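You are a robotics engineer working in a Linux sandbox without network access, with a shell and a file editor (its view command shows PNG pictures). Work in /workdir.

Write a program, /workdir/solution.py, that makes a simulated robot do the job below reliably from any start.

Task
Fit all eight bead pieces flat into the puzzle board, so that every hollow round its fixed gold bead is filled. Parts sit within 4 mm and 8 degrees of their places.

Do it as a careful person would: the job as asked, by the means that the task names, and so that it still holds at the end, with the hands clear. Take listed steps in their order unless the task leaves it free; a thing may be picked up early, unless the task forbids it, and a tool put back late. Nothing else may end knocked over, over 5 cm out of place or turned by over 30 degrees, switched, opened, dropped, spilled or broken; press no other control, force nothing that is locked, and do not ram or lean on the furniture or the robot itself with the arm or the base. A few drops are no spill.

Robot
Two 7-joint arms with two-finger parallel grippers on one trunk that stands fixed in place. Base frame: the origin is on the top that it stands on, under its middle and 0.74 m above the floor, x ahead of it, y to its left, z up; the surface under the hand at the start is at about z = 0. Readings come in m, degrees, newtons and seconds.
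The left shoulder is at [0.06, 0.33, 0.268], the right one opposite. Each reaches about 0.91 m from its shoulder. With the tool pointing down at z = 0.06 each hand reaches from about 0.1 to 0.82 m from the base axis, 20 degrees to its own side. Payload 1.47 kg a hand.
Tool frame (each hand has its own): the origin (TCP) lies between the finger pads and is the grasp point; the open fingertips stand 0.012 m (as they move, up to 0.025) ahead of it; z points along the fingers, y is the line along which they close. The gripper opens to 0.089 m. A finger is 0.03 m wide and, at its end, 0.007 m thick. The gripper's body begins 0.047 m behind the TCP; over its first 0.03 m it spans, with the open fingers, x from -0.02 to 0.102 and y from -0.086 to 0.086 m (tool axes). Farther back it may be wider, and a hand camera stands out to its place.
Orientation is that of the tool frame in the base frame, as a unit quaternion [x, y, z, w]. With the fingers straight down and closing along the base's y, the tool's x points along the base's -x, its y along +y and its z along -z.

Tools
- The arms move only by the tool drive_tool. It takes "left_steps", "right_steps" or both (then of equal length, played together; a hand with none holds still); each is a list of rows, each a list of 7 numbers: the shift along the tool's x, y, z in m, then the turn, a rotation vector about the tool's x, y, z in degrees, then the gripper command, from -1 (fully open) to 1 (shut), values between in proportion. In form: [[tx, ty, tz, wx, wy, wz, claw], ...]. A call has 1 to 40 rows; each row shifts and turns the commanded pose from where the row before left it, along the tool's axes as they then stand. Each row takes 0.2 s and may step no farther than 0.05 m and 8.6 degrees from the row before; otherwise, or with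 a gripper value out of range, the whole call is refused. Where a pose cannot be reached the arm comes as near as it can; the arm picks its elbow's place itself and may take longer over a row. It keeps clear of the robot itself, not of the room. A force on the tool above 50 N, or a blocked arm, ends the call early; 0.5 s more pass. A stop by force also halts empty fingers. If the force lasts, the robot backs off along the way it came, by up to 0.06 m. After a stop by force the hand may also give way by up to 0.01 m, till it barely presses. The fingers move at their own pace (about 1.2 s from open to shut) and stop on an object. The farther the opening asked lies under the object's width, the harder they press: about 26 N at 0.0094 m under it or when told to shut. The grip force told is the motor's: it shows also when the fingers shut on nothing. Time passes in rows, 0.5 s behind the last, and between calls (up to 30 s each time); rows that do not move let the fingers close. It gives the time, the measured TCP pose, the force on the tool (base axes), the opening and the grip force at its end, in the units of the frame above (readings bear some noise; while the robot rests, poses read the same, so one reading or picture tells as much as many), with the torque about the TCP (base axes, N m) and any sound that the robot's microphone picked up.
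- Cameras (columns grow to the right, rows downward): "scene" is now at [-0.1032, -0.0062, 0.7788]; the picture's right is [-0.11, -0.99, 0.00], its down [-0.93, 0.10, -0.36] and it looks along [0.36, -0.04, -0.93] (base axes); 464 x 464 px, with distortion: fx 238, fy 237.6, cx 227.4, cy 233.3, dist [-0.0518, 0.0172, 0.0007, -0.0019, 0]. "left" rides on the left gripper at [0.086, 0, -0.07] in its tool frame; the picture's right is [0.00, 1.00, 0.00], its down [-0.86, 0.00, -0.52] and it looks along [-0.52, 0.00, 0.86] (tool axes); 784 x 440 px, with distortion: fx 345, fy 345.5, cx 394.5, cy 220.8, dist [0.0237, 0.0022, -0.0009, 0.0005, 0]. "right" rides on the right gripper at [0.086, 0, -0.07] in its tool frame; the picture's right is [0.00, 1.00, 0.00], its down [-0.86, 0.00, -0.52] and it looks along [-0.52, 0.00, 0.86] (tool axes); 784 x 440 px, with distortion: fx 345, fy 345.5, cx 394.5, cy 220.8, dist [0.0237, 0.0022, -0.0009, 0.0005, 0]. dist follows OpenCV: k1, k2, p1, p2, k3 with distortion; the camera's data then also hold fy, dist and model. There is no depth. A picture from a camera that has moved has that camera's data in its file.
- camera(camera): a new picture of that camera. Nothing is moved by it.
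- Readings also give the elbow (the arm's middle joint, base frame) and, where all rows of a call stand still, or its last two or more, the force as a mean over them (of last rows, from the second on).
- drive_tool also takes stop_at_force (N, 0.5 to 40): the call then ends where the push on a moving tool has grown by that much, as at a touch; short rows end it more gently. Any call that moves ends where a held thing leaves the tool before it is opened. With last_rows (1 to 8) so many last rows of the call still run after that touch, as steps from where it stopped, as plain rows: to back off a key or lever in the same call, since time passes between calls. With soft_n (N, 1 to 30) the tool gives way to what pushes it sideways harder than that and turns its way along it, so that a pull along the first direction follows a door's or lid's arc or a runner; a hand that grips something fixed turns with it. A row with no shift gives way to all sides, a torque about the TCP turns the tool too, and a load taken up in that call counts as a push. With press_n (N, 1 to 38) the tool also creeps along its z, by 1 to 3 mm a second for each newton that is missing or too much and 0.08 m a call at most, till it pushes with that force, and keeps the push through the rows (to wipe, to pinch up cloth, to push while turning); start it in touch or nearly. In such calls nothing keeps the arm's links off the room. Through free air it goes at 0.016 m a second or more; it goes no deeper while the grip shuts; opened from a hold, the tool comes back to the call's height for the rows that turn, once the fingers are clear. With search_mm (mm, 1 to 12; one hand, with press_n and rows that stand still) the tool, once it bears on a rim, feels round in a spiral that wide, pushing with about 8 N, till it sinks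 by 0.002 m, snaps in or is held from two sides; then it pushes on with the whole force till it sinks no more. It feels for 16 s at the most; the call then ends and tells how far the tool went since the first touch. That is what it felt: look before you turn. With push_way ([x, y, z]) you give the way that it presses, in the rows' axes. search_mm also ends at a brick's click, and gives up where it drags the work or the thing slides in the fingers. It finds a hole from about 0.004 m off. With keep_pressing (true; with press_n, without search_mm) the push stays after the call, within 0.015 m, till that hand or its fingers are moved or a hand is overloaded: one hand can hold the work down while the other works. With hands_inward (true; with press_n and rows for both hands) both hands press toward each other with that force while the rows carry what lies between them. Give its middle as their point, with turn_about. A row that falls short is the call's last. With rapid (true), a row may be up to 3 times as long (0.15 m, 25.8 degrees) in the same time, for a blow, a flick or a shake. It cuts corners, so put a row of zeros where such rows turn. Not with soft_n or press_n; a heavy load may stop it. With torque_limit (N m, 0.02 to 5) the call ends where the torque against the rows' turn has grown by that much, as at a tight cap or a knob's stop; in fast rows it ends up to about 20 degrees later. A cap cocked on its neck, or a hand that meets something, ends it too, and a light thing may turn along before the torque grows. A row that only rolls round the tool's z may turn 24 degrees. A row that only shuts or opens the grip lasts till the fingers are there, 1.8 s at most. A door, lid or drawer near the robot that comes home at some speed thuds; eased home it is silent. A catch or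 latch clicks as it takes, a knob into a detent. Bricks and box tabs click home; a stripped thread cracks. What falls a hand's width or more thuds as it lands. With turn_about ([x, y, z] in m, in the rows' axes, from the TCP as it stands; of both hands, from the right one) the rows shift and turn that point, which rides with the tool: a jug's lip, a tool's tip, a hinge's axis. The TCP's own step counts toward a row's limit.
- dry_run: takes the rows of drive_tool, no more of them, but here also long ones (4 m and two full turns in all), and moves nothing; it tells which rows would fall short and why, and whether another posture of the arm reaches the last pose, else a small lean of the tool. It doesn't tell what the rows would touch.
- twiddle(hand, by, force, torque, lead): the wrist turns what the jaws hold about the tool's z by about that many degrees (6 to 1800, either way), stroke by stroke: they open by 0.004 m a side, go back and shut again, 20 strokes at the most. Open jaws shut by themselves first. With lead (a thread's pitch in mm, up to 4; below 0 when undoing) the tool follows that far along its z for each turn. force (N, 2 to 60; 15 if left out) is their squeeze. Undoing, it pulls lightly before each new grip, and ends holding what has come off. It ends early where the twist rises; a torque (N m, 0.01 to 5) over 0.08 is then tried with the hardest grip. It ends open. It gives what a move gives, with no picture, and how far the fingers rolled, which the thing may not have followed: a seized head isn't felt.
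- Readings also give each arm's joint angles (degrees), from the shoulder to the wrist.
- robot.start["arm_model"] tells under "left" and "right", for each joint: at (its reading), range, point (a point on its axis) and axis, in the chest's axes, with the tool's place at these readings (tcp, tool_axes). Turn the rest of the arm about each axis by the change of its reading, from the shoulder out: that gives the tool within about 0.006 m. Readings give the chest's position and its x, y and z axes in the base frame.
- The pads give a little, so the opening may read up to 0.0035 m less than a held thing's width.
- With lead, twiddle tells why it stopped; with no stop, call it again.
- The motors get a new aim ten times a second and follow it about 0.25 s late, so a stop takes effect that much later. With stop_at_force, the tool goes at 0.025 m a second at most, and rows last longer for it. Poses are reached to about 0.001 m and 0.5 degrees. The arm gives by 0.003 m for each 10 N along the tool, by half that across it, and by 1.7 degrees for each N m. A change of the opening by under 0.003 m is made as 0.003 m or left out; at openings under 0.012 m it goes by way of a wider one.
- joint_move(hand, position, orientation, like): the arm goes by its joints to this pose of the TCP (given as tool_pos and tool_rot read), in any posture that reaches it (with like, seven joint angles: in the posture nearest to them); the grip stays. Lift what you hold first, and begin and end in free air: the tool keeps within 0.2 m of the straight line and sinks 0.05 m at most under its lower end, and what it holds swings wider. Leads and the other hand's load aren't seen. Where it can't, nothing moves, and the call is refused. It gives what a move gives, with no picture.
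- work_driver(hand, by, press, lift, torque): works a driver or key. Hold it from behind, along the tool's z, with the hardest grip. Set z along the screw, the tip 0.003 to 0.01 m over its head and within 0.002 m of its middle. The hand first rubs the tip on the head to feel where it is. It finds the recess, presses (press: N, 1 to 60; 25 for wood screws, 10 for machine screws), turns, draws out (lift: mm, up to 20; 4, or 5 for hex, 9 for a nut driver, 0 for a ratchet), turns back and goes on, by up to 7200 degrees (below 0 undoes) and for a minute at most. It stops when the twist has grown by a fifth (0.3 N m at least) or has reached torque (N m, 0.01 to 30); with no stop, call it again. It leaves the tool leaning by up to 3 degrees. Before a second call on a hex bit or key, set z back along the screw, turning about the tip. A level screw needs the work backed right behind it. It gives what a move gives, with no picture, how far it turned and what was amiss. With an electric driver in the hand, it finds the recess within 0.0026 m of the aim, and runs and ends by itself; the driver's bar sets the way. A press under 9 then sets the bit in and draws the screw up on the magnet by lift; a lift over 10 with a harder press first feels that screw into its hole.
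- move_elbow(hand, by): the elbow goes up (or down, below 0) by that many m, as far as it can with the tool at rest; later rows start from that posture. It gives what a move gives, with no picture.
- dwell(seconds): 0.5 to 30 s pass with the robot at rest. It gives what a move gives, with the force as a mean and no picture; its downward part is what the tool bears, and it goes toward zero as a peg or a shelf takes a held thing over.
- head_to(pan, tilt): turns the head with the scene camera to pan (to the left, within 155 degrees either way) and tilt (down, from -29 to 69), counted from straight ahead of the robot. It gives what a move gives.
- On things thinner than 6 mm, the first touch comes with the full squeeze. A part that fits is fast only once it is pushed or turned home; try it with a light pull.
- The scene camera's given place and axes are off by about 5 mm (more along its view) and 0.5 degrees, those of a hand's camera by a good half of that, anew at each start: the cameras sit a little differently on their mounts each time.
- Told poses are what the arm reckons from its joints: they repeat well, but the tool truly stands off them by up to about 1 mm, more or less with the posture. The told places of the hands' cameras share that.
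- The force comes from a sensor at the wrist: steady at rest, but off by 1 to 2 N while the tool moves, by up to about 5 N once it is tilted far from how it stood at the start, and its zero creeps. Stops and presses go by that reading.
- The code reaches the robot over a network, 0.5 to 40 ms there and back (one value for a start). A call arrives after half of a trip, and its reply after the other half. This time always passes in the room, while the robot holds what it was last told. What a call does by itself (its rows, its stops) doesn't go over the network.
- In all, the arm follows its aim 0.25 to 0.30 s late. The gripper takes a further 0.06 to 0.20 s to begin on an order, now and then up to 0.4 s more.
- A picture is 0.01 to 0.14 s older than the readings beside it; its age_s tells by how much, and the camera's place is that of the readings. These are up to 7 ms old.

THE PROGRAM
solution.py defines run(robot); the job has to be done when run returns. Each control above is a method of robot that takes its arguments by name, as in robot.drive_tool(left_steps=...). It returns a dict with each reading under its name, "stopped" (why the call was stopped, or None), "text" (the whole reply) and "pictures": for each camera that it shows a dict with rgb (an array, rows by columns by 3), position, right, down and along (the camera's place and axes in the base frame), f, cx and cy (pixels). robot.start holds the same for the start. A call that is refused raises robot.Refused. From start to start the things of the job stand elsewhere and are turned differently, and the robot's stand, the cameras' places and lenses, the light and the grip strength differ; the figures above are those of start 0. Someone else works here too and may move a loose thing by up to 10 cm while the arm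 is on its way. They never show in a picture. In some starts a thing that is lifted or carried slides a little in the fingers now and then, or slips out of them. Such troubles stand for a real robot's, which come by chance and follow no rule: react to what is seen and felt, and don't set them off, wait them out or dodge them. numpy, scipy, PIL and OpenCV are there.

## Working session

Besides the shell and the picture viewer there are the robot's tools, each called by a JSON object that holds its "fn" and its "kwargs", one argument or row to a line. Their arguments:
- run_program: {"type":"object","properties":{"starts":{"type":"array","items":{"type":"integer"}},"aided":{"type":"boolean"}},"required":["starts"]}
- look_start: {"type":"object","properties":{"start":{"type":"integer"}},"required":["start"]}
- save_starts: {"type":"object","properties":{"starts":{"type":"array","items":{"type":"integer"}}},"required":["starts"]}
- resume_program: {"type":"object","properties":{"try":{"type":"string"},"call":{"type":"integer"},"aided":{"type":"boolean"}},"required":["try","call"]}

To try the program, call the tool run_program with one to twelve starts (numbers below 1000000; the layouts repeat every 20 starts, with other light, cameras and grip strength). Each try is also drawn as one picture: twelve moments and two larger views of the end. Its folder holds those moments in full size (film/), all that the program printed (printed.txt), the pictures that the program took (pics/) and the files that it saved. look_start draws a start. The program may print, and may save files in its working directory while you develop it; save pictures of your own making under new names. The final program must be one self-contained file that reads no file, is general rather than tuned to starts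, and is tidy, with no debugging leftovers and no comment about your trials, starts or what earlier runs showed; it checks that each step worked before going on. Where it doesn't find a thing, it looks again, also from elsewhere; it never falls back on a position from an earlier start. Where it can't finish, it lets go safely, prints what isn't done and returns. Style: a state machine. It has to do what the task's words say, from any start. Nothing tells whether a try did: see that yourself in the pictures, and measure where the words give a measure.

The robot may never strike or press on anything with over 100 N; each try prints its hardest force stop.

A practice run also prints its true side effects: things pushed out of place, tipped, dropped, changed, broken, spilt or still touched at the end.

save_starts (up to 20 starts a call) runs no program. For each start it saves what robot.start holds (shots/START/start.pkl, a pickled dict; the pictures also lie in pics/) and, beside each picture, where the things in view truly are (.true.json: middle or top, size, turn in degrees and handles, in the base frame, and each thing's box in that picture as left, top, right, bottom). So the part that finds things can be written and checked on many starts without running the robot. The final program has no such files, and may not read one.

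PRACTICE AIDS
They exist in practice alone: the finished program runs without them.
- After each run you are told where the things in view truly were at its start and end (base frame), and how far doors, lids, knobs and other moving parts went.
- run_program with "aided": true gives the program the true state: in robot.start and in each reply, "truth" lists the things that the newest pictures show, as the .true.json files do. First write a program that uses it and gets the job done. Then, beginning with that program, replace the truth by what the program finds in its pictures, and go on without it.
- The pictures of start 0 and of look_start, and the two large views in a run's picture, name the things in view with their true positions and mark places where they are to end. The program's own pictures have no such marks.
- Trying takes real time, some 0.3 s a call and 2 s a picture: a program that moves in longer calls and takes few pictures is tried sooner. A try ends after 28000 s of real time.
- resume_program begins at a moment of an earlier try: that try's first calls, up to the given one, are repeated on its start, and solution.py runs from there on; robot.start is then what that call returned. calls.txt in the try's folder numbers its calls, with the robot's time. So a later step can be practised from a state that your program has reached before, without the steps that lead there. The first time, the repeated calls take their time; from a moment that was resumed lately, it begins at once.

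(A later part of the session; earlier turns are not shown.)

```bash
cd /workdir; ls; ls dev; wc -l dev/p*.py; cat dev/build.sh; cat dev/dbg.py; cat dev/p1_head.py dev/p2_kin.py dev/p3_puzzle.py
```

```text
dev
pics
runs
shots
solution.py
start0
viz
a1.py
a2.py
a3.py
a4.py
a5.py
b1.py
b2.py
b3.py
b4.py
base.py
build.sh
c1.py
cam.py
data.py
dbg.py
dl.py
e1.py
e2.py
e3.py
e4.py
e5.py
e6.py
ed.py
g1.py
g2.py
g3.py
g4.py
k0.py
k1.py
k2.py
k3.py
lib.py
old
p1_head.py
p2_kin.py
p3_puzzle.py
p4_plan.py
p5_vision.py
p6_rig.py
p7_job.py
pr2.py
pr3.py
probe2.py
s1.py
s2.py
s3.py
t1.py
t2.py
t3.py
t4.py
t5.py
t6.py
t7.py
v1.py
v10.py
v2.py
v3.py
v4.py
v5.py
v6.py
v7.py
v8.py
v9.py
  122 dev/p1_head.py
  129 dev/p2_kin.py
  123 dev/p3_puzzle.py
  147 dev/p4_plan.py
  328 dev/p5_vision.py
  129 dev/p6_rig.py
  514 dev/p7_job.py
   23 dev/pr2.py
   16 dev/pr3.py
   33 dev/probe2.py
 1564 total
#!/bin/bash
# usage: build.sh [extra dev files...]
cd /workdir/dev; cat p1_head.py p2_kin.py p3_puzzle.py p4_plan.py p5_vision.py p6_rig.py p7_job.py "$@" > /tmp/sol.py && python -c "import ast;ast.parse(open('/tmp/sol.py').read())" && cp /tmp/sol.py /workdir/solution.py; wc -l /workdir/solution.py


# ================================================================ DEV ONLY
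import pickle as _pk, time as _time, traceback as _tb
LOG=[]
def _p(p): return None if p is None else '(%.4f %.4f %.4f y%.1f t%.1f%s)'%(*p.origin,p.yaw,p.tilt,' FLIP' if p.axes[2,2]<0 else '')
def _pose_of(n,t):
    c=np.array(SHAPES[n],float); off=np.r_[(c.mean(0)-(c.max(0)+c.min(0))/2)*PITCH,0]
    return flat(*t['centre'],t['yaw'])@Pose(origin=off)
class DevJob(Job):
    hook=None
    def run(self):
        rig=self.rig; job=self; self.state=None
        def picture(cam):
            r=rig.robot.camera(camera=cam); p=r['pictures'][cam]; e=job.errand
            q=dict(p); q['rgb']=cv2.imencode('.png',np.ascontiguousarray(p['rgb']))[1]
            LOG.append(dict(cam=cam,tag=job.state.name,pic=q,reading={k:v for k,v in rig.reading.items() if k not in('pictures','text','truth')},truth=r.get('truth'),
                name=e and e.name,offsets=dict(job.offsets),where={k:(v.axes,v.origin) for k,v in job.where.items()},seated=set(job.seated),gold=job.gold,
                move=(e.grasp.tool.axes,e.grasp.tool.origin,e.goal.axes,e.goal.origin) if isinstance(e,Move) else None))
            return p
        rig.picture=picture
        class Spy:
            def __init__(s,r): s.r=r
            def __getattr__(s,n):
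                f=getattr(s.r,n)
                if n not in('drive_tool','joint_move','dry_run'): return f
                def g(**a):
                    try: x=f(**a)
                    except s.r.Refused as e: print('    REFUSED',n,str(e)[:100]); raise
                    if n=='dry_run':
                        if 'fall short' in x['text']: print('    DRY',x['text'][:130])
                    elif x['stopped'] and 'stop_at_force' not in a: print('    STOPPED',n,x['stopped'][:110],x['left_finger_gap'],x['right_finger_gap'])
                    if n!='dry_run':
                        for h in HANDS:
                            P=np.vstack(outline(h,np.array(x[h+'_joint angles']),x[h+'_finger_gap'])); job.ext=max(job.ext,(np.abs(P[:,1])+P[:,3]).max() if job.state!=State.SURVEY else 0)
                    return x
                return g
        rig.robot=Spy(rig.robot); self.ext=0
        state=State.CHOOSE; line=''
        while state is not None:
            self.state=state; t=_time.process_time(); before=self.errand
            if self.hook: self.hook(state)
            nxt=getattr(self,state.name.lower())(); t=_time.process_time()-t; e=self.errand
            if state==State.CHOOSE:
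                if line: print(line)
                line='%5.0fs #%d %s'%(rig.reading['time_s'],len(LOG),nxt.name)
                if t>8: line+='[cpu %.0f]'%t
                if nxt not in(State.SURVEY,State.FINISH):
                    line+=' %s %s p%s'%(e.hand[0],e.name,e.parking)
                    if isinstance(e,Move): line+=' w%.0f f%.1f %s'%(e.grasp.width*1e3,e.grasp.flaw,'' if e.spin is not None else 'RELOC'+_p(e.goal))
                    else: line+=' %s'%(e.rolls,)
            else:
                if t>8: line+='[cpu %.0f]'%t
                if state==State.CALIBRATE: line+=' '+str(np.round(self.offsets.get(e.hand,np.zeros(0))*1e3,1))
                if state==State.SURVEY: line+=' missing '+str(self.missing())
                if state==State.INSPECT: line+=' %s seated %d %s %s'%(_p(self.board),len(self.seated),self.board and [(n,_p(self.where[n])) for n in self.loose() if self.on_board(n)] or '',self.missing() or '')
                if state==State.APPROACH and nxt==State.CHOOSE or state in(State.RECOVER,State.LOCATE): line+=' '+str(_p(self.where.get(e.name)))
                if state==State.CHECK: line+=' ok' if e.name in self.seated else ' NOT SEATED'
                if nxt not in(None,State.CHOOSE): line+=' '+(nxt.name if nxt in(State.RECOVER,State.SET_DOWN) else nxt.name[:2].lower())
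            state=nxt
        print(line,'end %.0fs ext %.3f'%(rig.reading['time_s'],self.ext))
def run(robot):
    try: DevJob(robot).run()
    except Exception: print(_tb.format_exc())
    _pk.dump(LOG,open('log.pkl','wb'))
"""Fit the eight bead pieces into the puzzle board.

Lengths are in metres and angles in degrees, in the robot's base frame unless said otherwise.
"""
import itertools
from collections import Counter
from contextlib import suppress
from dataclasses import dataclass, replace
from enum import Enum, auto
from functools import lru_cache

import cv2
import numpy as np
from scipy.spatial.distance import cdist
from scipy.spatial.transform import Rotation

# ---------------------------------------------------------------- the puzzle

PITCH = 0.0205          # from one hollow to the next
RADIUS = 0.010          # of a bead
CELLS = 6               # hollows along a side of the board
BOARD_HALF = 0.0715     # from the board's middle to the outside of its wall
WALL = 0.010            # the wall's thickness
WALL_TOP = 0.022
CONE_TOP = 0.0165       # the cones that stand between the hollows
SEAT = 0.020            # height of a bead's middle in its hollow

SHAPES = {
    "red": ((0, 2), (1, 2), (2, 2), (0, 1), (0, 0)),
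    "orange": ((0, 1), (1, 1), (2, 1), (2, 0)),
    "blue": ((1, 2), (1, 1), (2, 1), (1, 0), (0, 0)),
    "green": ((0, 2), (1, 2), (1, 1), (2, 1), (2, 0)),
    "white": ((1, 0), (0, 1), (1, 1), (2, 1), (1, 2)),
    "purple": ((0, 1), (0, 0), (1, 0)),
    "pink": ((0, 1), (1, 1), (1, 0), (2, 0)),
    "black": ((0, 0), (0, 1), (1, 0), (1, 1)),
}
HANDED = ("orange", "blue", "pink")     # the shapes that differ from their mirror images

# ---------------------------------------------------------------- the robot

HANDS = ("left", "right")
SIDE = {"left": 1, "right": -1}
FULL_GAP = 0.0888
FINGER_HALF_WIDTH = 0.015
GRIP_DEPTH = 0.0035     # how far the fingertips reach below the beads' middles
UP = np.array([0.0, 0.0, 1.0])


def wrap(angle):
    return (angle + 180.0) % 360.0 - 180.0


def turn(axis, angle):
    c, s = np.cos(np.radians(angle)), np.sin(np.radians(angle))
    if axis == "x":
        return np.array([[1.0, 0, 0], [0, c, -s], [0, s, c]])
    if axis == "y":
        return np.array([[c, 0, s], [0, 1.0, 0], [-s, 0, c]])
    return np.array([[c, -s, 0], [s, c, 0], [0, 0, 1.0]])


class Pose:
    """A rigid frame: its axes as columns, and its origin."""

    def __init__(self, axes=np.eye(3), origin=(0.0, 0.0, 0.0)):
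        self.axes, self.origin = np.array(axes, float), np.array(origin, float)

    def __matmul__(self, other):
        if isinstance(other, Pose):
            return Pose(self.axes @ other.axes, self @ other.origin)
        return np.asarray(other) @ self.axes.T + self.origin

    def __hash__(self):
        return hash((self.axes.tobytes(), self.origin.tobytes()))

    def __eq__(self, other):
        return hash(self) == hash(other)

    def inverse(self):
        return Pose(self.axes.T, -self.axes.T @ self.origin)

    def moved(self, shift, rotvec=(0.0, 0.0, 0.0)):
        """Shifted, and turned about its origin, along the axes of the frame it is given in."""
        return Pose(Rotation.from_rotvec(rotvec, degrees=True).as_matrix() @ self.axes, self.origin + shift)

    def at_height(self, z):
        return Pose(self.axes, (*self.origin[:2], z))

    def apart(self, other):
        """The level distance to another frame."""
        return np.linalg.norm((self.origin - other.origin)[:2])

    def angle_to(self, other):
        return np.degrees(Rotation.from_matrix(self.axes.T @ other.axes).magnitude())

    def levelled(self):
        """With a slight tilt taken out."""
        return self.moved(0, np.degrees(np.cross(self.axes[:, 2], UP)) * np.sign(self.axes[2, 2]))

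    @property
    def yaw(self):
        return np.degrees(np.arctan2(-self.axes[0, 1], self.axes[1, 1]))

    @property
    def tilt(self):
        return np.degrees(np.arccos(min(1.0, abs(self.axes[2, 2]))))


def flat(x, y, z, yaw):
    return Pose(turn("z", yaw), (x, y, z))


def pointing_down(x, y, z, yaw):
    return Pose(turn("z", yaw) @ np.diag([-1.0, 1.0, -1.0]), (x, y, z))


def tip_lead(gap):
    """How far the fingertips stand ahead of the TCP: the fingers swing on links."""
    return np.sqrt(0.055 ** 2 - (gap / 2 - 0.0095) ** 2) - 0.030


# ---------------------------------------------------------------- arm geometry

LINKS = np.array([(0, 0, 0), (0, 0, 0), (0, 0, 0.293), (0.0525, 0, 0), (-0.0776, 0, 0.3425), (0, 0, 0),
                  (-0.076, 0, 0.097), (0, 0, 0.1498)])
JOINT_LOW = np.array([-150, -110, -170, 5, -80, 10, -160])
JOINT_HIGH = np.array([150, 110, 170, 175, 80, 170, 160])
BERTH = 0.012       # the room that the robot itself keeps between its two arms
LANE = 0.58         # the arms keep within this much of the middle line: furniture may stand beside the table

# The left arm's outline as capsules: link (7 is the tool), two ends, radius. The right is its mirror image.
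ARM_CAPSULES = (
    (0, (0, 0, -0.258), (0, 0, -0.218), 0.065), (0, (0, 0, -0.2), (0, 0, -0.07), 0.052),
    (0, (0, -0.07, 0), (0, 0.045, 0), 0.056),
    (1, (0, -0.075, 0), (0, -0.06, 0.14), 0.054), (1, (0, 0, 0.12), (0, 0, 0.22), 0.055),
    (2, (0.0525, -0.05, 0), (0.0525, 0.05, 0), 0.058), (2, (0, 0, -0.08), (0, -0.05, 0), 0.055),
    (3, (0, 0, 0), (-0.0776, 0, 0.09), 0.058), (3, (-0.0776, 0, 0.09), (-0.0776, 0, 0.24), 0.048),
    (4, (0, -0.03, -0.09), (0, -0.03, 0), 0.05), (5, (0, 0, 0), (-0.076, 0, 0), 0.052),
    (7, (0, 0, -0.24), (0, 0, -0.155), 0.045),
    (7, (0, -0.017, -0.135), (0, 0.017, -0.135), 0.039), (7, (0, -0.025, -0.10), (0, 0.025, -0.10), 0.032),
    (7, (0, -0.032, -0.07), (0, 0.032, -0.07), 0.025), (7, (0.09, 0, -0.075), (0.03, 0, -0.13), 0.024),
)
MAST_CAPSULES = (((0, 0, 0), (0, 0, 0.04), 0.056), ((-0.11, 0.01, 0.098), (0.062, 0.01, 0.098), 0.018),
                 ((-0.11, -0.01, 0.098), (0.062, -0.01, 0.098), 0.018),
                 ((-0.01, 0, 0.11), (-0.035, 0, 0.21), 0.03), ((-0.04, 0, 0.23), (-0.16, 0, 0.70), 0.04),
                 ((-0.15, 0, 0.75), (-0.13, 0, 0.80), 0.09))


def spheres(start, end, radius):
    count = 2 + int(np.linalg.norm(np.subtract(end, start)) / (0.7 * radius))
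    return np.c_[np.linspace(start, end, count), np.full(count, radius)]


MAST = np.vstack([spheres(*capsule) for capsule in MAST_CAPSULES])
ARM = [np.vstack([spheres(*c[1:]) for c in ARM_CAPSULES if c[0] == link] or [np.zeros((0, 4))])
       for link in range(8)]


def shoulder(hand):
    return np.array([0.06, 0.33 * SIDE[hand], 0.268])


def link_frames(hand, joints):
    """The frames of the seven links and of the tool."""
    frame, frames = Pose(origin=shoulder(hand)), []
    for k, angle in enumerate(joints):
        frame = frame @ Pose(turn("y", angle) if k % 2 else turn("z", -SIDE[hand] * angle), LINKS[k])
        frames.append(frame)
    return frames + [frame @ Pose(turn("z", 180), LINKS[7])]


def posture(hand, tool):
    """Joint angles that give this tool pose with the elbow up, or None where there are none in range."""
    along = tool.axes[:, 2]
    flange = tool @ (0, 0, -LINKS[6, 2] - LINKS[7, 2]) - shoulder(hand)
    upper, fore = LINKS[2] + LINKS[3], LINKS[4]
    a, b = np.linalg.norm(upper), np.linalg.norm(fore)
    lean_a, lean_b = np.arctan2(upper[0], upper[2]), np.arctan2(fore[0], fore[2])
    forearm, wrist = np.eye(3), None
    heading = flange * (1, 1, 0)
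    for _ in range(12):
        offset = heading - (heading @ along) * along
        before, wrist = wrist, flange + LINKS[6, 0] * offset / np.linalg.norm(offset)
        c = np.linalg.norm(wrist)
        if not abs(a - b) < c < a + b - 0.004:
            return None
        azimuth = np.degrees(np.arctan2(wrist[1], wrist[0]))
        q2 = np.degrees(np.arccos(wrist[2] / c) - lean_a - np.arccos((a * a + c * c - b * b) / (2 * a * c)))
        q4 = np.degrees(lean_a - lean_b + np.arccos((c * c - a * a - b * b) / (2 * a * b)))
        forearm = turn("z", azimuth) @ turn("y", q2 + q4)
        heading = forearm[:, 2]
        if before is not None and np.linalg.norm(wrist - before) < 2e-4:
            break
    else:
        return None
    rest = forearm.T @ tool.axes @ turn("z", 180)
    q5, q6, q7 = np.degrees([np.arctan2(rest[1, 2], rest[0, 2]), np.arccos(min(1.0, rest[2, 2])),
                             np.arctan2(rest[2, 1], -rest[2, 0])])
    joints = np.array([-SIDE[hand] * azimuth, q2, 0, q4, -SIDE[hand] * q5, q6, -SIDE[hand] * q7])
    return joints if ((JOINT_LOW <= joints) & (joints <= JOINT_HIGH)).all() else None


def outline(hand, joints, gap):
    """Spheres (middle, radius) that cover the arm, link by link."""
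    fingers = [spheres((0, s * (gap / 2 + 0.003), 0.008), (0, s * (0.045 + 0.3 * gap), -0.055), 0.017)
               for s in (-1, 1)]
    parts = ARM[:7] + [np.vstack([ARM[7], *fingers])]
    return [np.c_[frame @ (part[:, :3] * (1, SIDE[hand], 1)), part[:, 3]]
            for frame, part in zip(link_frames(hand, joints), parts)]


def distance(first, second):
    return (cdist(first[:, :3], second[:, :3]) - first[:, 3:] - second[:, 3]).min()


def clearances(parts, other_arms):
    """How far an arm's outline is from the mast, its own foot, the lane's sides and each outline of the other arm."""
    arm = np.vstack(parts[1:])
    own = min(distance(arm, MAST), distance(np.vstack(parts[5:]), np.vstack(parts[:2])),
              LANE - (np.abs(arm[:, 1]) + arm[:, 3]).max())
    return np.array([min(own, distance(arm, other_arm) - BERTH) for other_arm in other_arms])


def parked(azimuth, roll=90.0):
    """The posture of an idle arm: upright over its foot, and turned outward by `azimuth`."""
    return np.array([-azimuth, -25, 0, 45, 0, 135, roll])


def sweep(hand, start, goal, step=0.035):
    """Tool poses from start to goal that go round the arm's foot and keep the wrist off its stop."""
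    foot = shoulder(hand)

    def polar(tool):
        dx, dy = (tool.origin - foot)[:2]
        azimuth = np.degrees(np.arctan2(dy, dx))
        middle = azimuth + 180
        lean = Rotation.from_matrix(pointing_down(0, 0, 0, tool.yaw).axes.T @ tool.axes).as_rotvec(degrees=True)
        return np.r_[np.hypot(dx, dy), azimuth, tool.origin[2], middle + wrap(tool.yaw - middle), lean]

    a, b = polar(start), polar(goal)
    change = b - a
    length = np.linalg.norm([change[0], max(a[0], b[0]) * np.radians(change[1]), change[2]])
    count = max(1, int(np.ceil(max(length / step, np.linalg.norm(change[3:]) / 7.5))))
    poses = []
    for reach, azimuth, z, yaw, *lean in np.linspace(a, b, count + 1)[1:]:
        x, y, _ = foot + turn("z", azimuth) @ (reach, 0, 0)
        poses.append(pointing_down(x, y, z, yaw) @ Pose().moved(0, lean))
    return poses


# ---------------------------------------------------------------- tiling and grasps

def cell_xy(cells):
    """Where hollows lie in the board's frame."""
    return (np.asarray(cells, float) - (CELLS - 1) / 2) * PITCH


def beads_of(name):
    """The middles of a piece's beads in its own frame, whose origin is their mean."""
    cells = np.array(SHAPES[name], float)
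    return np.c_[(cells - cells.mean(axis=0)) * PITCH, np.zeros(len(cells))]


def turned_cells(name, quarters):
    cells = SHAPES[name]
    for _ in range(quarters):
        cells = [(-y, x) for x, y in cells]
    x0, y0 = min(cells)
    return frozenset((x - x0, y - y0) for x, y in cells)


def symmetries(name):
    """The turns about the upright that leave a piece as it was."""
    return [90 * k for k in range(4) if turned_cells(name, k) == turned_cells(name, 0)]


def aligned(name, pose, former):
    """Of the poses that mean the same for a piece, the one that is turned most like the former."""
    return min((pose @ flat(0, 0, 0, spin) for spin in symmetries(name)), key=former.angle_to)


def solve_tiling(free, names):
    """Each piece's pose in the board's frame such that they cover the free hollows, or None."""
    if not names:
        return {}
    x0, y0 = min(free)
    for name in names:
        for quarters in range(4 // len(symmetries(name))):
            cells = {(x0 + x, y0 + y) for x, y in turned_cells(name, quarters)}
            rest = solve_tiling(free - cells, [n for n in names if n != name]) if cells <= free else None
            if rest is not None:
                return {name: flat(*cell_xy(list(cells)).mean(axis=0), SEAT, 90 * quarters), **rest}
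    return None


@dataclass(frozen=True)
class Grasp:
    tool: Pose          # in the piece's frame
    width: float
    flaw: float         # 0 for the best hold


def pinch(beads, tool):
    """Where each finger stops as it closes on these beads, and which of them it meets."""
    local = tool.inverse() @ beads
    beside = np.maximum(np.abs(local[:, 0]) - FINGER_HALF_WIDTH, 0)
    beyond = np.hypot(beside, np.maximum(local[:, 2], 0))
    bulge = np.sqrt(np.maximum(RADIUS ** 2 - beyond ** 2, 0))
    reach = np.where(beyond < RADIUS, np.outer((-1, 1), local[:, 1]) + bulge, -1.0)
    return reach.max(axis=1) * (-1, 1), reach > reach.max(axis=1, keepdims=True) - 1e-4


def grasp_at(beads, across, lean):
    """Fingers that close along y about x = across, or None where that is no safe hold.

    Leaning fingers take the beads at `across` with their lower corner; a positive lean lowers the camera.
    """
    corner = np.sign(lean) * (FINGER_HALF_WIDTH - 0.006)
    tips = Pose(pointing_down(0, 0, 0, 0).axes @ turn("y", -lean), (across, 0, 0))
    tips = tips @ Pose(origin=(-corner, 0, GRIP_DEPTH))
    (low, high), (on_low, on_high) = pinch(beads, tips)
    if not 0 < high - low < 0.07:
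        return None
    first, second, touched = beads[on_low, 0], beads[on_high, 0], beads[on_low | on_high, 0]
    overlap = min(first.max(), second.max()) - max(first.min(), second.min())
    skew = np.degrees(np.arctan2(max(0.0, -overlap), high - low))       # of the line between the two contacts
    drift = max(np.abs(pinch(beads, tips.moved((off, 0, 0)))[0] - (low, high)).max() for off in (-0.0025, 0.0025))
    if skew > 13 or drift > 3e-4 or abs(touched.max() + touched.min() - 2 * across) > 1e-3:
        return None
    if np.ptp(touched) < 1e-3 or skew > 0.2:
        flaw = 1.0 + 200 * abs(across) + skew / 2
    elif np.ptp(touched) > 1.2 * PITCH:
        flaw = 1.0
    else:
        flaw = 0.0 if overlap > 1e-3 else 0.5
    tool = tips @ Pose(origin=(0, (low + high) / 2, -tip_lead(high - low)))
    return Grasp(tool, high - low, flaw + abs(lean) / 8)


@lru_cache(maxsize=None)
def grasps_of(name):
    """The ways to pinch a piece from above that still hold when the hand is a little off."""
    grasps = []
    for yaw, lean in itertools.product(range(0, 360, 15), (0, 18, -18, 33, -33, -48)):
        beads = beads_of(name) @ turn("z", yaw)
        for across in sorted({round((a + b) / 2, 5) for a in beads[:, 0] for b in beads[:, 0]}):
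            grasp = grasp_at(beads, across, lean)
            if grasp:
                grasps.append(Grasp(flat(0, 0, 0, yaw) @ grasp.tool, grasp.width, grasp.flaw))
    return sorted(grasps, key=lambda grasp: grasp.flaw)


@lru_cache(maxsize=None)
def underside(inner, outer):
    """Points of the tool's frame that may come down on something while the fingers are between two openings."""
    fingers = [(x, side * y, tip_lead(inner) - back)
               for back, thickness in ((0.0, 0.007), (0.009, 0.009), (0.018, 0.016), (0.03, 0.017))
               for x in np.linspace(-FINGER_HALF_WIDTH, FINGER_HALF_WIDTH, 9)
               for y in np.linspace(inner / 2, outer / 2 + thickness, 5) for side in (-1, 1)]
    camera = [(x, y, -0.042) for x in np.linspace(0.06, 0.105, 6) for y in np.linspace(-0.025, 0.025, 6)]
    return np.array(fingers + camera)


def held_off(tool, inner, outer, beads, board):
    """How far above this pose the hand comes to rest on beads, on the board or on the table."""
    points = tool @ underside(inner, outer)
    depth = RADIUS ** 2 - np.sum((points[:, None, :2] - beads[:, :2]) ** 2, axis=2)
    on_beads = np.where(depth > 0, beads[:, 2] + np.sqrt(np.abs(depth)), 0).max(axis=1)
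    out = np.abs(board.inverse() @ points)[:, :2].max(axis=1)
    on_board = np.select([out < BOARD_HALF - WALL - 0.002, out < BOARD_HALF + 0.002], [CONE_TOP, WALL_TOP], 0)
    return max(0.0, (np.maximum(on_beads, on_board) - points[:, 2]).max())
```

```bash
cd /workdir; cat dev/p4_plan.py dev/p5_vision.py
```

```text
# ---------------------------------------------------------------- planning

CARRY_HEIGHT = 0.060        # of a carried piece's middle
CLEAR_HEIGHT = 0.07         # of the TCP, with the fingers clear of the board and the pieces
APPROACH_HEIGHT = 0.13      # of the TCP between two moves
GRIP_PLAYS = (0.018, 0.008)     # how much wider than the piece the fingers come down: with room, and without
RELEASE_PLAY = 0.006        # and how much wider they let it go
HIGHEST_DROP = 0.017        # above its seat, from which a piece is let go
PARKINGS = (-90, -60, -30, 0, 30, -120)     # azimuths of an idle arm, outward; the first frees the head's view
GOOD_GRASP = 1.1            # its greatest flaw
DETOUR = 2.5                # the cost of putting a piece down on the way
TIGHT, ROOMY = 0.004, 0.04  # the least clearance of the arm, and one that is ample


def other(hand):
    return HANDS[1 - HANDS.index(hand)]


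def release_drop(grasp, seat, beads, board):
    """How far above its seat a piece is when the fingers come to rest on the board or on these beads."""
    return held_off(seat @ grasp.tool, grasp.width, grasp.width + RELEASE_PLAY, beads, board)


def best_order(seats, gold):
    """The order of the pieces that lets the fingers take each of them deepest into the board."""
    beads = {name: np.vstack([gold, seat @ beads_of(name)]) for name, seat in seats.items()}
    options = {name: [(grasp.flaw, release_drop(grasp, seat, gold[None], Pose()),
                       {n: release_drop(grasp, seat, beads[n], Pose()) for n in seats})
                      for grasp in grasps_of(name) if grasp.flaw < GOOD_GRASP] for name, seat in seats.items()}

    @lru_cache(maxsize=None)
    def finish(placed):
        ways = []
        for name in sorted(seats.keys() - placed):
            cost = min(flaw + 250 * max([drop] + [drops[n] for n in placed]) for flaw, drop, drops in options[name])
            later, order = finish(placed | {name})
            ways.append((round(cost + later, 6), (name,) + order))
        return min(ways, default=(0.0, ()))

    return list(finish(frozenset())[1])


def free_spots(beads, board, near):
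    """Places on the table with room for a piece and the fingers, those that suit both hands first."""
    spots = [flat(x, y, RADIUS, 0) for x in np.arange(0.2, 0.58, 0.02) for y in np.arange(-0.3, 0.31, 0.02)]
    spots = [spot for spot in spots if np.linalg.norm((beads - spot.origin)[:, :2], axis=1).min() > 0.065
             and np.abs(board.inverse() @ spot.origin)[:2].max() > BOARD_HALF + 0.06]
    chosen = []
    for spot in sorted(spots, key=lambda spot: spot.apart(flat(0.38, 0, 0, 0)) + 0.5 * spot.apart(near)):
        if all(spot.apart(former) > 0.09 for former in chosen):
            chosen.append(spot)
    return chosen[:5]


def backed_off(tool):
    """A tool pose drawn back along its fingers to the height at which the hands travel."""
    return tool @ Pose(origin=(0, 0, min(0.0, (APPROACH_HEIGHT - tool.origin[2]) / tool.axes[2, 2])))


@dataclass
class Look:
    """One hand looking down at a spot, with the wrist rolled in one way or in several."""
    hand: str
    name: str
    spot: Pose
    rolls: tuple
    cost: float = 0.0
    aside: float = 0.02
    height: float = APPROACH_HEIGHT
    parking: float = None
    opening = FULL_GAP

    @property
    def key(self):
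        return self.name, self.hand, self.rolls

    def route(self):
        dx, dy, _ = self.spot.origin - shoulder(self.hand)
        yaw = np.degrees(np.arctan2(dy, dx)) + 180
        for roll in self.rolls:
            yield pointing_down(*self.spot.origin[:2], self.height, yaw + roll) @ Pose(origin=(self.aside, 0, 0))


@dataclass
class Move:
    """One hand taking one piece from `source` to `goal`."""
    hand: str
    name: str
    grasp: Grasp
    opening: float
    source: Pose
    goal: Pose
    cost: float
    spin: float = None      # which of the piece's symmetric turns goes into the board; None for a move on the table
    parking: float = None

    @property
    def key(self):
        return self.name, self.hand, id(self.grasp), self.spin

    def lifted(self, piece):
        lowest = (piece @ beads_of(self.name))[:, 2].min()
        return (piece @ self.grasp.tool).moved((CARRY_HEIGHT - lowest) * UP)

    def route(self):
        up, over = self.lifted(self.source), self.lifted(self.goal)
        yield from (backed_off(up), up, self.source @ self.grasp.tool, up)
        yield from sweep(self.hand, up, over)
        yield from (self.goal @ self.grasp.tool, over, backed_off(over))


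@lru_cache(maxsize=None)
def parked_outlines(hand):
    return [np.vstack(outline(hand, parked(azimuth), FULL_GAP)) for azimuth in PARKINGS]


@lru_cache(maxsize=20000)
def strains(hand, tool, opening):
    """What it costs an arm to have its tool at a pose, for each parking of the other arm; infinite where it can't."""
    joints = posture(hand, tool)
    if joints is None:
        return np.full(len(PARKINGS), np.inf)
    rooms = clearances(outline(hand, joints, opening), parked_outlines(other(hand)))
    twist, stretch = max(0.0, abs(joints[6]) - 135) / 50, max(0.0, 60 - joints[3]) / 30
    return np.where(rooms > TIGHT, 70 * np.maximum(ROOMY - rooms, 0) + twist + stretch, np.inf)


def rate(errand, parking, reparking=0.3):
    """The whole cost of a look or a move, whose `parking` is set to suit it, given where the arms are parked now."""
    surcharge = np.array([0.0 if azimuth == parking[other(errand.hand)] else reparking for azimuth in PARKINGS])
    costs = surcharge
    for tool in errand.route():
        costs = np.maximum(costs, surcharge + strains(errand.hand, tool, errand.opening))
        if costs.min() == np.inf:
            break
    errand.parking = PARKINGS[costs.argmin()]
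    return errand.cost + costs.min()


def cheapest(errands, parking, reparking=0.3):
    """The cheapest feasible one of these looks or moves, or None."""
    best, least = None, np.inf
    for errand in sorted(errands, key=lambda errand: errand.cost):
        cost = rate(errand, parking, reparking) if errand.cost < least else np.inf
        if cost < least:
            best, least = errand, cost
    return best
# ---------------------------------------------------------------- seeing

BOARD = "board"
# Hue, its spread, and the saturations between which a colour begins to count, once the table is made grey.
COLOURS = {"red": (-2, 9, 0.3, 0.6), "orange": (20, 8, 0.4, 0.65), "green": (103, 25, 0.3, 0.55),
           "blue": (222, 18, 0.3, 0.55), "purple": (268, 20, 0.25, 0.5), "pink": (336, 12, 0.25, 0.5),
           "gold": (42, 14, 0.65, 0.85), BOARD: (33, 12, 0.12, 0.27)}
TABLE = (np.array([-0.06, -0.58]), np.array([0.74, 0.58]))      # the corners of the ground that is searched
GRID = 0.002
NO_BEADS = np.zeros((0, 3))
SURE, LIKELY, FAINT = 0.75, 0.6, 0.35       # shares of an outline that lie on edges

# How far a fit may stray from its first guess: in x, y, z and in turns about them.
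LYING = (0.02, 0.02, 0.0007, 0.3, 0.3, 20)
LEVEL = (0.02, 0.02, 0.02, 0.3, 0.3, 20)
FREE = (0.02, 0.02, 0.02, 30, 30, 30)
HELD = (0.003, 0.003, 0.001, 3, 3, 3)
SEATED = (0.001, 0.001, 0.0004, 0.7, 0.7, 2)


def ramp(value, low, high):
    return np.clip((value - low) / (high - low), 0, 1)


def likeness(name, rgb):
    """How much these colours, in units of the table's grey, look like the thing: from 0 to 1."""
    hsv = cv2.cvtColor(np.float32(rgb).reshape(1, -1, 3), cv2.COLOR_RGB2HSV)[0]
    hue, saturation, value = hsv.T.reshape(3, *rgb.shape[:-1])
    if name == "black":
        return ramp(value, 0.65, 0.4) * ramp(saturation * value, 0.2, 0.1)
    if name == "white":
        return ramp(value, 0.15, 0.3) * ramp(saturation, 0.3, 0.15)
    middle, spread, low, high = COLOURS[name]
    return ramp(np.abs(wrap(hue - middle)), 1.4 * spread, 0.7 * spread) * ramp(saturation, low, high)


def ground(low, high, z, step):
    x, y = (np.arange(a, b, step) for a, b in zip(low, high))
    return np.stack(np.meshgrid(x, y, [z], indexing="ij"), axis=-1)[:, :, 0]


def around(pose, reach):
    return pose.origin[:2] - reach, pose.origin[:2] + reach


class View:
    """A picture in units of the table's grey, with the camera that took it."""

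    def __init__(self, picture, offset=(0.0, 0.0, 0.0), tool=None, gap=None, shaded=False):
        self.camera = Pose(np.transpose([picture[axis] for axis in ("right", "down", "along")]),
                           np.add(picture["position"], offset))
        self.focus, self.middle = np.array([picture["f"], picture["fy"]]), np.array([picture["cx"], picture["cy"]])
        self.distortion = picture["dist"]
        self.rgb = np.float32(picture["rgb"]) + 1
        self.clear = np.pad(np.ones(np.subtract(self.rgb.shape[:2], 6), np.float32), 3)
        self.shaded = shaded        # fingers that hold a piece darken its beads
        if tool is not None:
            self.rgb = cv2.GaussianBlur(self.rgb, (0, 0), 0.9)
            self.mask_fingers(tool, gap)
        points = ground((0.02, -0.5), (0.66, 0.5), 0.0, 0.008)
        colours = self.sample(self.rgb, points)[self.sees(points)]
        colours = colours[np.ptp(colours, axis=1) < 0.25 * colours.max(axis=1)]
        self.rgb /= np.median(colours if len(colours) > 20 else self.rgb.reshape(-1, 3), axis=0)

    def mask_fingers(self, tool, gap):
        sections = ((0.0, 0.0155, 0.0075), (0.018, 0.0155, 0.010), (0.018, 0.0155, 0.016), (0.036, 0.0155, 0.017),
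                    (0.036, 0.012, 0.019), (0.05, 0.012, 0.031), (0.09, 0.012, 0.055))
        for side, pair in itertools.product((-1, 1), zip(sections, sections[1:])):
            corners = [(x, side * (gap / 2 + y), tip_lead(gap) - back)
                       for back, half_width, thickness in pair for x in (-half_width, half_width) for y in (0, thickness)]
            cv2.fillConvexPoly(self.clear, cv2.convexHull(np.int32(self.project(tool @ corners))), 0.0)

    def project(self, points):
        local = self.camera.inverse() @ points
        x, y = np.moveaxis(np.clip(local[..., :2] / np.maximum(local[..., 2:], 1e-3), -2, 2), -1, 0)
        k1, k2, p1, p2, k3 = self.distortion
        r2 = np.minimum(x * x + y * y, 3.0)
        radial = 1 + r2 * (k1 + r2 * (k2 + r2 * k3))
        bent = np.stack([x * radial + 2 * p1 * x * y + p2 * (r2 + 2 * x * x),
                         y * radial + 2 * p2 * x * y + p1 * (r2 + 2 * y * y)], axis=-1)
        return bent * self.focus + self.middle

    def sample(self, image, points):
        """The image's values where these points, an array of rows by columns by 3, appear."""
        return cv2.remap(image, np.float32(self.project(points)), None, cv2.INTER_LINEAR,
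                         borderMode=cv2.BORDER_REPLICATE)

    def sees(self, points):
        return self.sample(self.clear, points) > 0.99

    def rays(self, points):
        """The unit directions from the camera to these points, and how far they are."""
        reach = np.linalg.norm(points - self.camera.origin, axis=-1, keepdims=True)
        return (points - self.camera.origin) / reach, reach


def stencil(name):
    """Points of a thing's own frame that show its colour, and points round it that do not."""
    if name == BOARD:
        return [np.array([turn("z", 90 * k) @ (along, out, 0) for k in range(4) for along in (-0.06, -0.02, 0.02, 0.06)])
                for out in (BOARD_HALF - WALL / 2, BOARD_HALF + 0.016)]
    cells = set(SHAPES[name])
    beside = {(x + dx, y + dy) for x, y in cells for dx, dy in ((1, 0), (0, 1), (-1, 0), (0, -1))} - cells
    return beads_of(name), np.c_[(sorted(beside) - np.mean(SHAPES[name], axis=0)) * PITCH, np.zeros(len(beside))]


def search(view, name, corners, z, count=1):
    """The likeliest level poses of a thing at height z between two corners, each with a score of up to 1."""
    inside, outside = stencil(name)
    margin = int(np.linalg.norm(outside, axis=1).max() / GRID) + 2
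    points = ground(corners[0] - margin * GRID, corners[1] + margin * GRID, z, GRID)
    rgb, seen = view.sample(view.rgb, points), view.sees(points)
    rgb = rgb * 100 / cv2.medianBlur(np.uint8(np.clip(100 * np.where(seen, rgb.mean(axis=2), 1), 1, 255)), 45)[..., None]
    like = likeness(name, rgb) * (ramp(rgb.mean(axis=2), 1.05, 1.3) if name == "white" else 1)
    like = cv2.GaussianBlur(np.float32(np.where(seen, like, 0.2)), (0, 0), 0.003 / GRID)
    rows, columns = np.subtract(like.shape, 2 * margin)

    def at(offsets):
        return np.array([like[i:i + rows, j:j + columns] for i, j in margin + np.int32(np.round(offsets[:, :2] / GRID))])

    yaws = range(0, 90, 3) if name == BOARD else range(0, 360 // len(symmetries(name)), 6)
    turns = [turn("z", yaw) @ turn("x", side) for side in ((0, 180) if name in HANDED else (0,)) for yaw in yaws]
    best, which = np.full((rows, columns), -1.0), np.zeros((rows, columns), int)
    for k, axes in enumerate(turns):
        within, without = at(inside @ axes.T), at(outside @ axes.T)
        score = (3 * (within.mean(axis=0) - without.mean(axis=0)) + within.min(axis=0) - without.max(axis=0)) / 4
        which[score > best] = k
        best = np.maximum(best, score)
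    found = []
    for _ in range(count):
        i, j = np.unravel_index(best.argmax(), best.shape)
        found.append((best[i, j], Pose(turns[which[i, j]], points[i + margin, j + margin])))
        best[max(i - 20, 0):i + 21, max(j - 20, 0):j + 21] = -1
    return found


def covered(view, points, beads, margin, behind=False):
    """For each point and bead, whether the bead hides the point or, if asked, stands behind it."""
    rays, reach = view.rays(points)
    along = rays @ (beads - view.camera.origin).T
    across = np.sum((beads - view.camera.origin) ** 2, axis=1) - along ** 2
    return (across < (RADIUS + margin) ** 2) & (behind | (along < reach))


def board_outline(view, pose):
    points, normals = [], []
    for quarter in range(4):
        side = pose @ flat(0, 0, 0, 90 * quarter)
        shows_face = (side.inverse() @ view.camera.origin)[1] > BOARD_HALF
        line = side @ [(along, BOARD_HALF, 0.0 if shows_face else WALL_TOP) for along in np.linspace(-0.068, 0.068, 35)]
        across = np.cross(side.axes[:, 0], view.rays(line)[0])
        points.append(line)
        normals.append(across / np.linalg.norm(across, axis=1, keepdims=True))
    return np.vstack(points), np.vstack(normals)


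def beads_outline(view, beads):
    rays, reach = view.rays(beads)
    first = np.cross(rays, view.camera.axes[:, 1])
    first /= np.linalg.norm(first, axis=1, keepdims=True)
    angles, slant = np.radians(np.arange(0, 360, 9))[:, None, None], RADIUS / reach
    normals = (np.cos(angles) * first + np.sin(angles) * np.cross(rays, first)) * np.sqrt(1 - slant ** 2) - slant * rays
    points, normals = (beads + RADIUS * normals).reshape(-1, 3), normals.reshape(-1, 3)
    alone = covered(view, points, beads, 0.0012, behind=True).sum(axis=1) == 1
    return points[alone], normals[alone]


def silhouette(view, name, pose, others):
    """Points of a thing's outline that neither the fingers nor other beads hide, with their outward normals."""
    points, normals = board_outline(view, pose) if name == BOARD else beads_outline(view, pose @ beads_of(name))
    keep = view.sees(points[:, None] + normals[:, None] * np.array([[-0.001], [0.001]])).all(axis=1)
    keep &= ~covered(view, points, others, 0.001).any(axis=1)
    return points[keep], normals[keep]


def edges(view, name, points, normals, window):
    """Places along each normal at which the thing's edge may show, and the contrast there; 0 where there is none."""
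    rays, reach = view.rays(points)
    pixel = reach.mean() / view.focus[0]
    steps = np.arange(-int(2 * window / pixel) - 8, int(2 * window / pixel) + 9) * pixel / 2
    lines = points[:, None] + normals[:, None] * steps[:, None]
    rgb = sum(view.sample(view.rgb, lines + aside * np.cross(normals, rays)[:, None]) for aside in (-7e-4, 0, 7e-4)) / 3
    inner, outer = rgb[:, 4:-8], rgb[:, 8:-4]
    if name == BOARD:
        change = 3 * np.maximum((inner - outer) @ (1, 0, -1), 0)
        fitting = likeness(name, rgb[:, :-12]) * (1 - likeness(name, rgb[:, 12:]))
    else:
        change = np.linalg.norm(inner - outer, axis=2)
        fitting = 0.15 + 0.85 * likeness(name, rgb[:, :-12])
    contrast = (fitting * change / (0.15 + (inner + outer).mean(axis=2) / 2))[:, 1:-1]
    before, middle, after = change[:, :-2], change[:, 1:-1], change[:, 2:]
    peaks = (after - before) / np.maximum(4 * middle - 2 * before - 2 * after, 1e-6)
    return steps[7:-7] + np.clip(peaks, -0.5, 0.5) * pixel / 2, contrast * ((middle >= before) & (middle > after))


def colour_shares(view, name, middles, others):
    """For each bead, the share of its visible face that has the named colour; NaN where little of it is visible."""
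    face = ground((-0.006, -0.006), (0.0061, 0.0061), 0.0, 0.002).reshape(-1, 3) @ view.camera.axes.T
    points = middles[:, None] + face
    visible = view.sees(points) & ~covered(view, points, others, 0.001).any(axis=2)
    shares = (likeness(name, view.sample(view.rgb, points)) * visible).sum(axis=1) / np.maximum(visible.sum(axis=1), 1)
    return np.where(visible.mean(axis=1) > 0.3, shares, np.nan)


def support(view, name, pose, others):
    """The share of a thing's visible outline that lies on plain edges.

    The board counts by its worse axis, a hidden one as a half, and a piece only as far as its beads have its colour.
    """
    points, normals = silhouette(view, name, pose, others)
    if len(points) < 12:
        return 0.0
    places, contrast = edges(view, name, points, normals, 0.003)
    near = 0.002 if name == BOARD else 0.0005       # the board's shaded face shows as a second edge
    on_outline = (contrast * ramp(np.abs(places), 1.8 * near, near)).max(axis=1)
    shown = ramp(on_outline / (contrast.max(axis=1) + 0.03), 0.4, 0.7)
    if name == BOARD:
        along_x = np.abs(normals @ pose.axes[:, 0]) < 0.01
        return min((shown[part].sum() + 4) / (part.sum() + 8) for part in (along_x, ~along_x))
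    worst = np.nanmin([1.0, *colour_shares(view, name, pose @ beads_of(name), others)])
    return shown.mean() * (1.0 if view.shaded else ramp(worst, 0.1, 0.35))


@dataclass
class Fit:
    pose: Pose
    support: float


def fit(view, name, guess, slack, others=NO_BEADS):
    """Move a thing's outline onto the edges in the picture."""
    pose, stiffness = guess, (0.001 / np.r_[slack, 0.0003]) ** 2
    for window in (0.005, 0.004, 0.003, 0.002, 0.001, 0.001):
        points, normals = silhouette(view, name, pose, others)
        if len(points) < 12:
            return Fit(guess, 0.0)
        places, contrast = edges(view, name, points, normals, window)
        plain = contrast / (contrast + 0.15)
        chosen = np.arange(len(points)), np.argmax(plain * np.exp(-(places / (1.3 * window)) ** 2), axis=1)
        # The seventh unknown is how far the blur makes the whole outline seem to swell.
        slopes = np.c_[normals, np.radians(np.cross(points - pose.origin, normals)), np.ones(len(points))]
        strayed = np.r_[pose.origin - guess.origin,
                        Rotation.from_matrix(pose.axes @ guess.axes.T).as_rotvec(degrees=True), 0]
        step = np.zeros(7)
        for scale in window * np.array([2, 1, 0.5, 0.3, 0.3]):
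            weighted = slopes.T * plain[chosen] / (1 + ((places[chosen] - slopes @ step) / scale) ** 2) ** 2
            step = np.linalg.solve(weighted @ slopes + np.diag(stiffness), weighted @ places[chosen] - stiffness * strayed)
        pose = pose.moved(step[:3], step[3:6])
    return Fit(pose, support(view, name, pose, others))


def best_fit(view, name, guesses, slack, others=NO_BEADS):
    """The best of the fits that begin at these guesses; the first that is sure ends the trial."""
    best = None
    for guess in guesses:
        found = fit(view, name, guess, slack, others)
        best = found if best is None or found.support > best.support else best
        if best.support > SURE:
            break
    return best


def scattered(guess, shift, tilt, yaw, count=100):
    changes = np.random.default_rng(0).uniform(-1, 1, (count, 6)) * (shift, shift, shift / 2, tilt, tilt, yaw)
    return [guess] + [guess.moved(change[:3], change[3:]) for change in changes]


def find_board(view, corners, slack, others=NO_BEADS):
    """The best fit of the board between two corners, but for quarter turns."""
    score, guess = search(view, BOARD, corners, WALL_TOP)[0]
    if score < 0.1:
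        return Fit(guess, 0.0)
    return best_fit(view, BOARD, scattered(guess.at_height(0), 0.015, 0, 6, 40), slack, others)


def find_gold(view, board):
    """The hollow in which the gold bead plainly shows, or None."""
    cells = list(itertools.product(range(CELLS), repeat=2))
    middles = board @ np.c_[cell_xy(cells), np.full(len(cells), SEAT)]
    shares = np.nan_to_num(colour_shares(view, "gold", middles, NO_BEADS))
    second, first = np.sort(shares)[-2:]
    return cells[shares.argmax()] if first > 0.25 and first > 2 * second else None


def find_lying(view, name, corners):
    """The best fit of a piece that lies level at about the table's height."""
    found = Fit(None, 0.0)
    for score, guess in search(view, name, corners, RADIUS, 2):
        if score > 0.35 and found.support < SURE:
            found = best_fit(view, name, scattered(guess, 0.007, 0, 45 if name == "black" else 15), LEVEL)
    return found


def find_on_table(view, name, corners):
    """The pose of a piece that lies flat on the table, or None."""
    found = find_lying(view, name, corners)
    if found.support < SURE or abs(found.pose.origin[2] - RADIUS) > 0.004:
        return None
    return fit(view, name, found.pose.at_height(RADIUS), LYING).pose.levelled()


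def find_piece(view, name, corners, others):
    """The pose of a piece on the table or, it may be aslant, on the board or on other pieces; or None."""
    pose = find_on_table(view, name, corners)
    if pose is not None:
        return pose
    guesses = [guess for z in (0.015, 0.025, 0.035) for score, guess in search(view, name, corners, z, 2) if score > 0.05]
    if not guesses:
        return None
    trials = itertools.chain(*zip(*(scattered(guess, 0.008, 25, 25, 60) for guess in guesses)))
    found = best_fit(view, name, trials, FREE, others)
    return found.pose if found.support > LIKELY else None


def shows_seated(view, name, seat, others):
    """Whether a piece shows in its seat, and not plainly better when raised, tilted or shifted."""
    there = fit(view, name, seat, SEATED, others).support
    if there < FAINT:
        return False
    for guess in scattered(seat, 0.004, 15, 3, 8):
        rival = fit(view, name, guess, FREE, others)
        off = rival.pose @ beads_of(name) - seat @ beads_of(name)
        astray = np.linalg.norm(off, axis=1).max() > 0.003 and off[:, 2].mean() > -0.001
        if astray and rival.support > max(there + 0.17, 0.7):
            return False
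    return True
```

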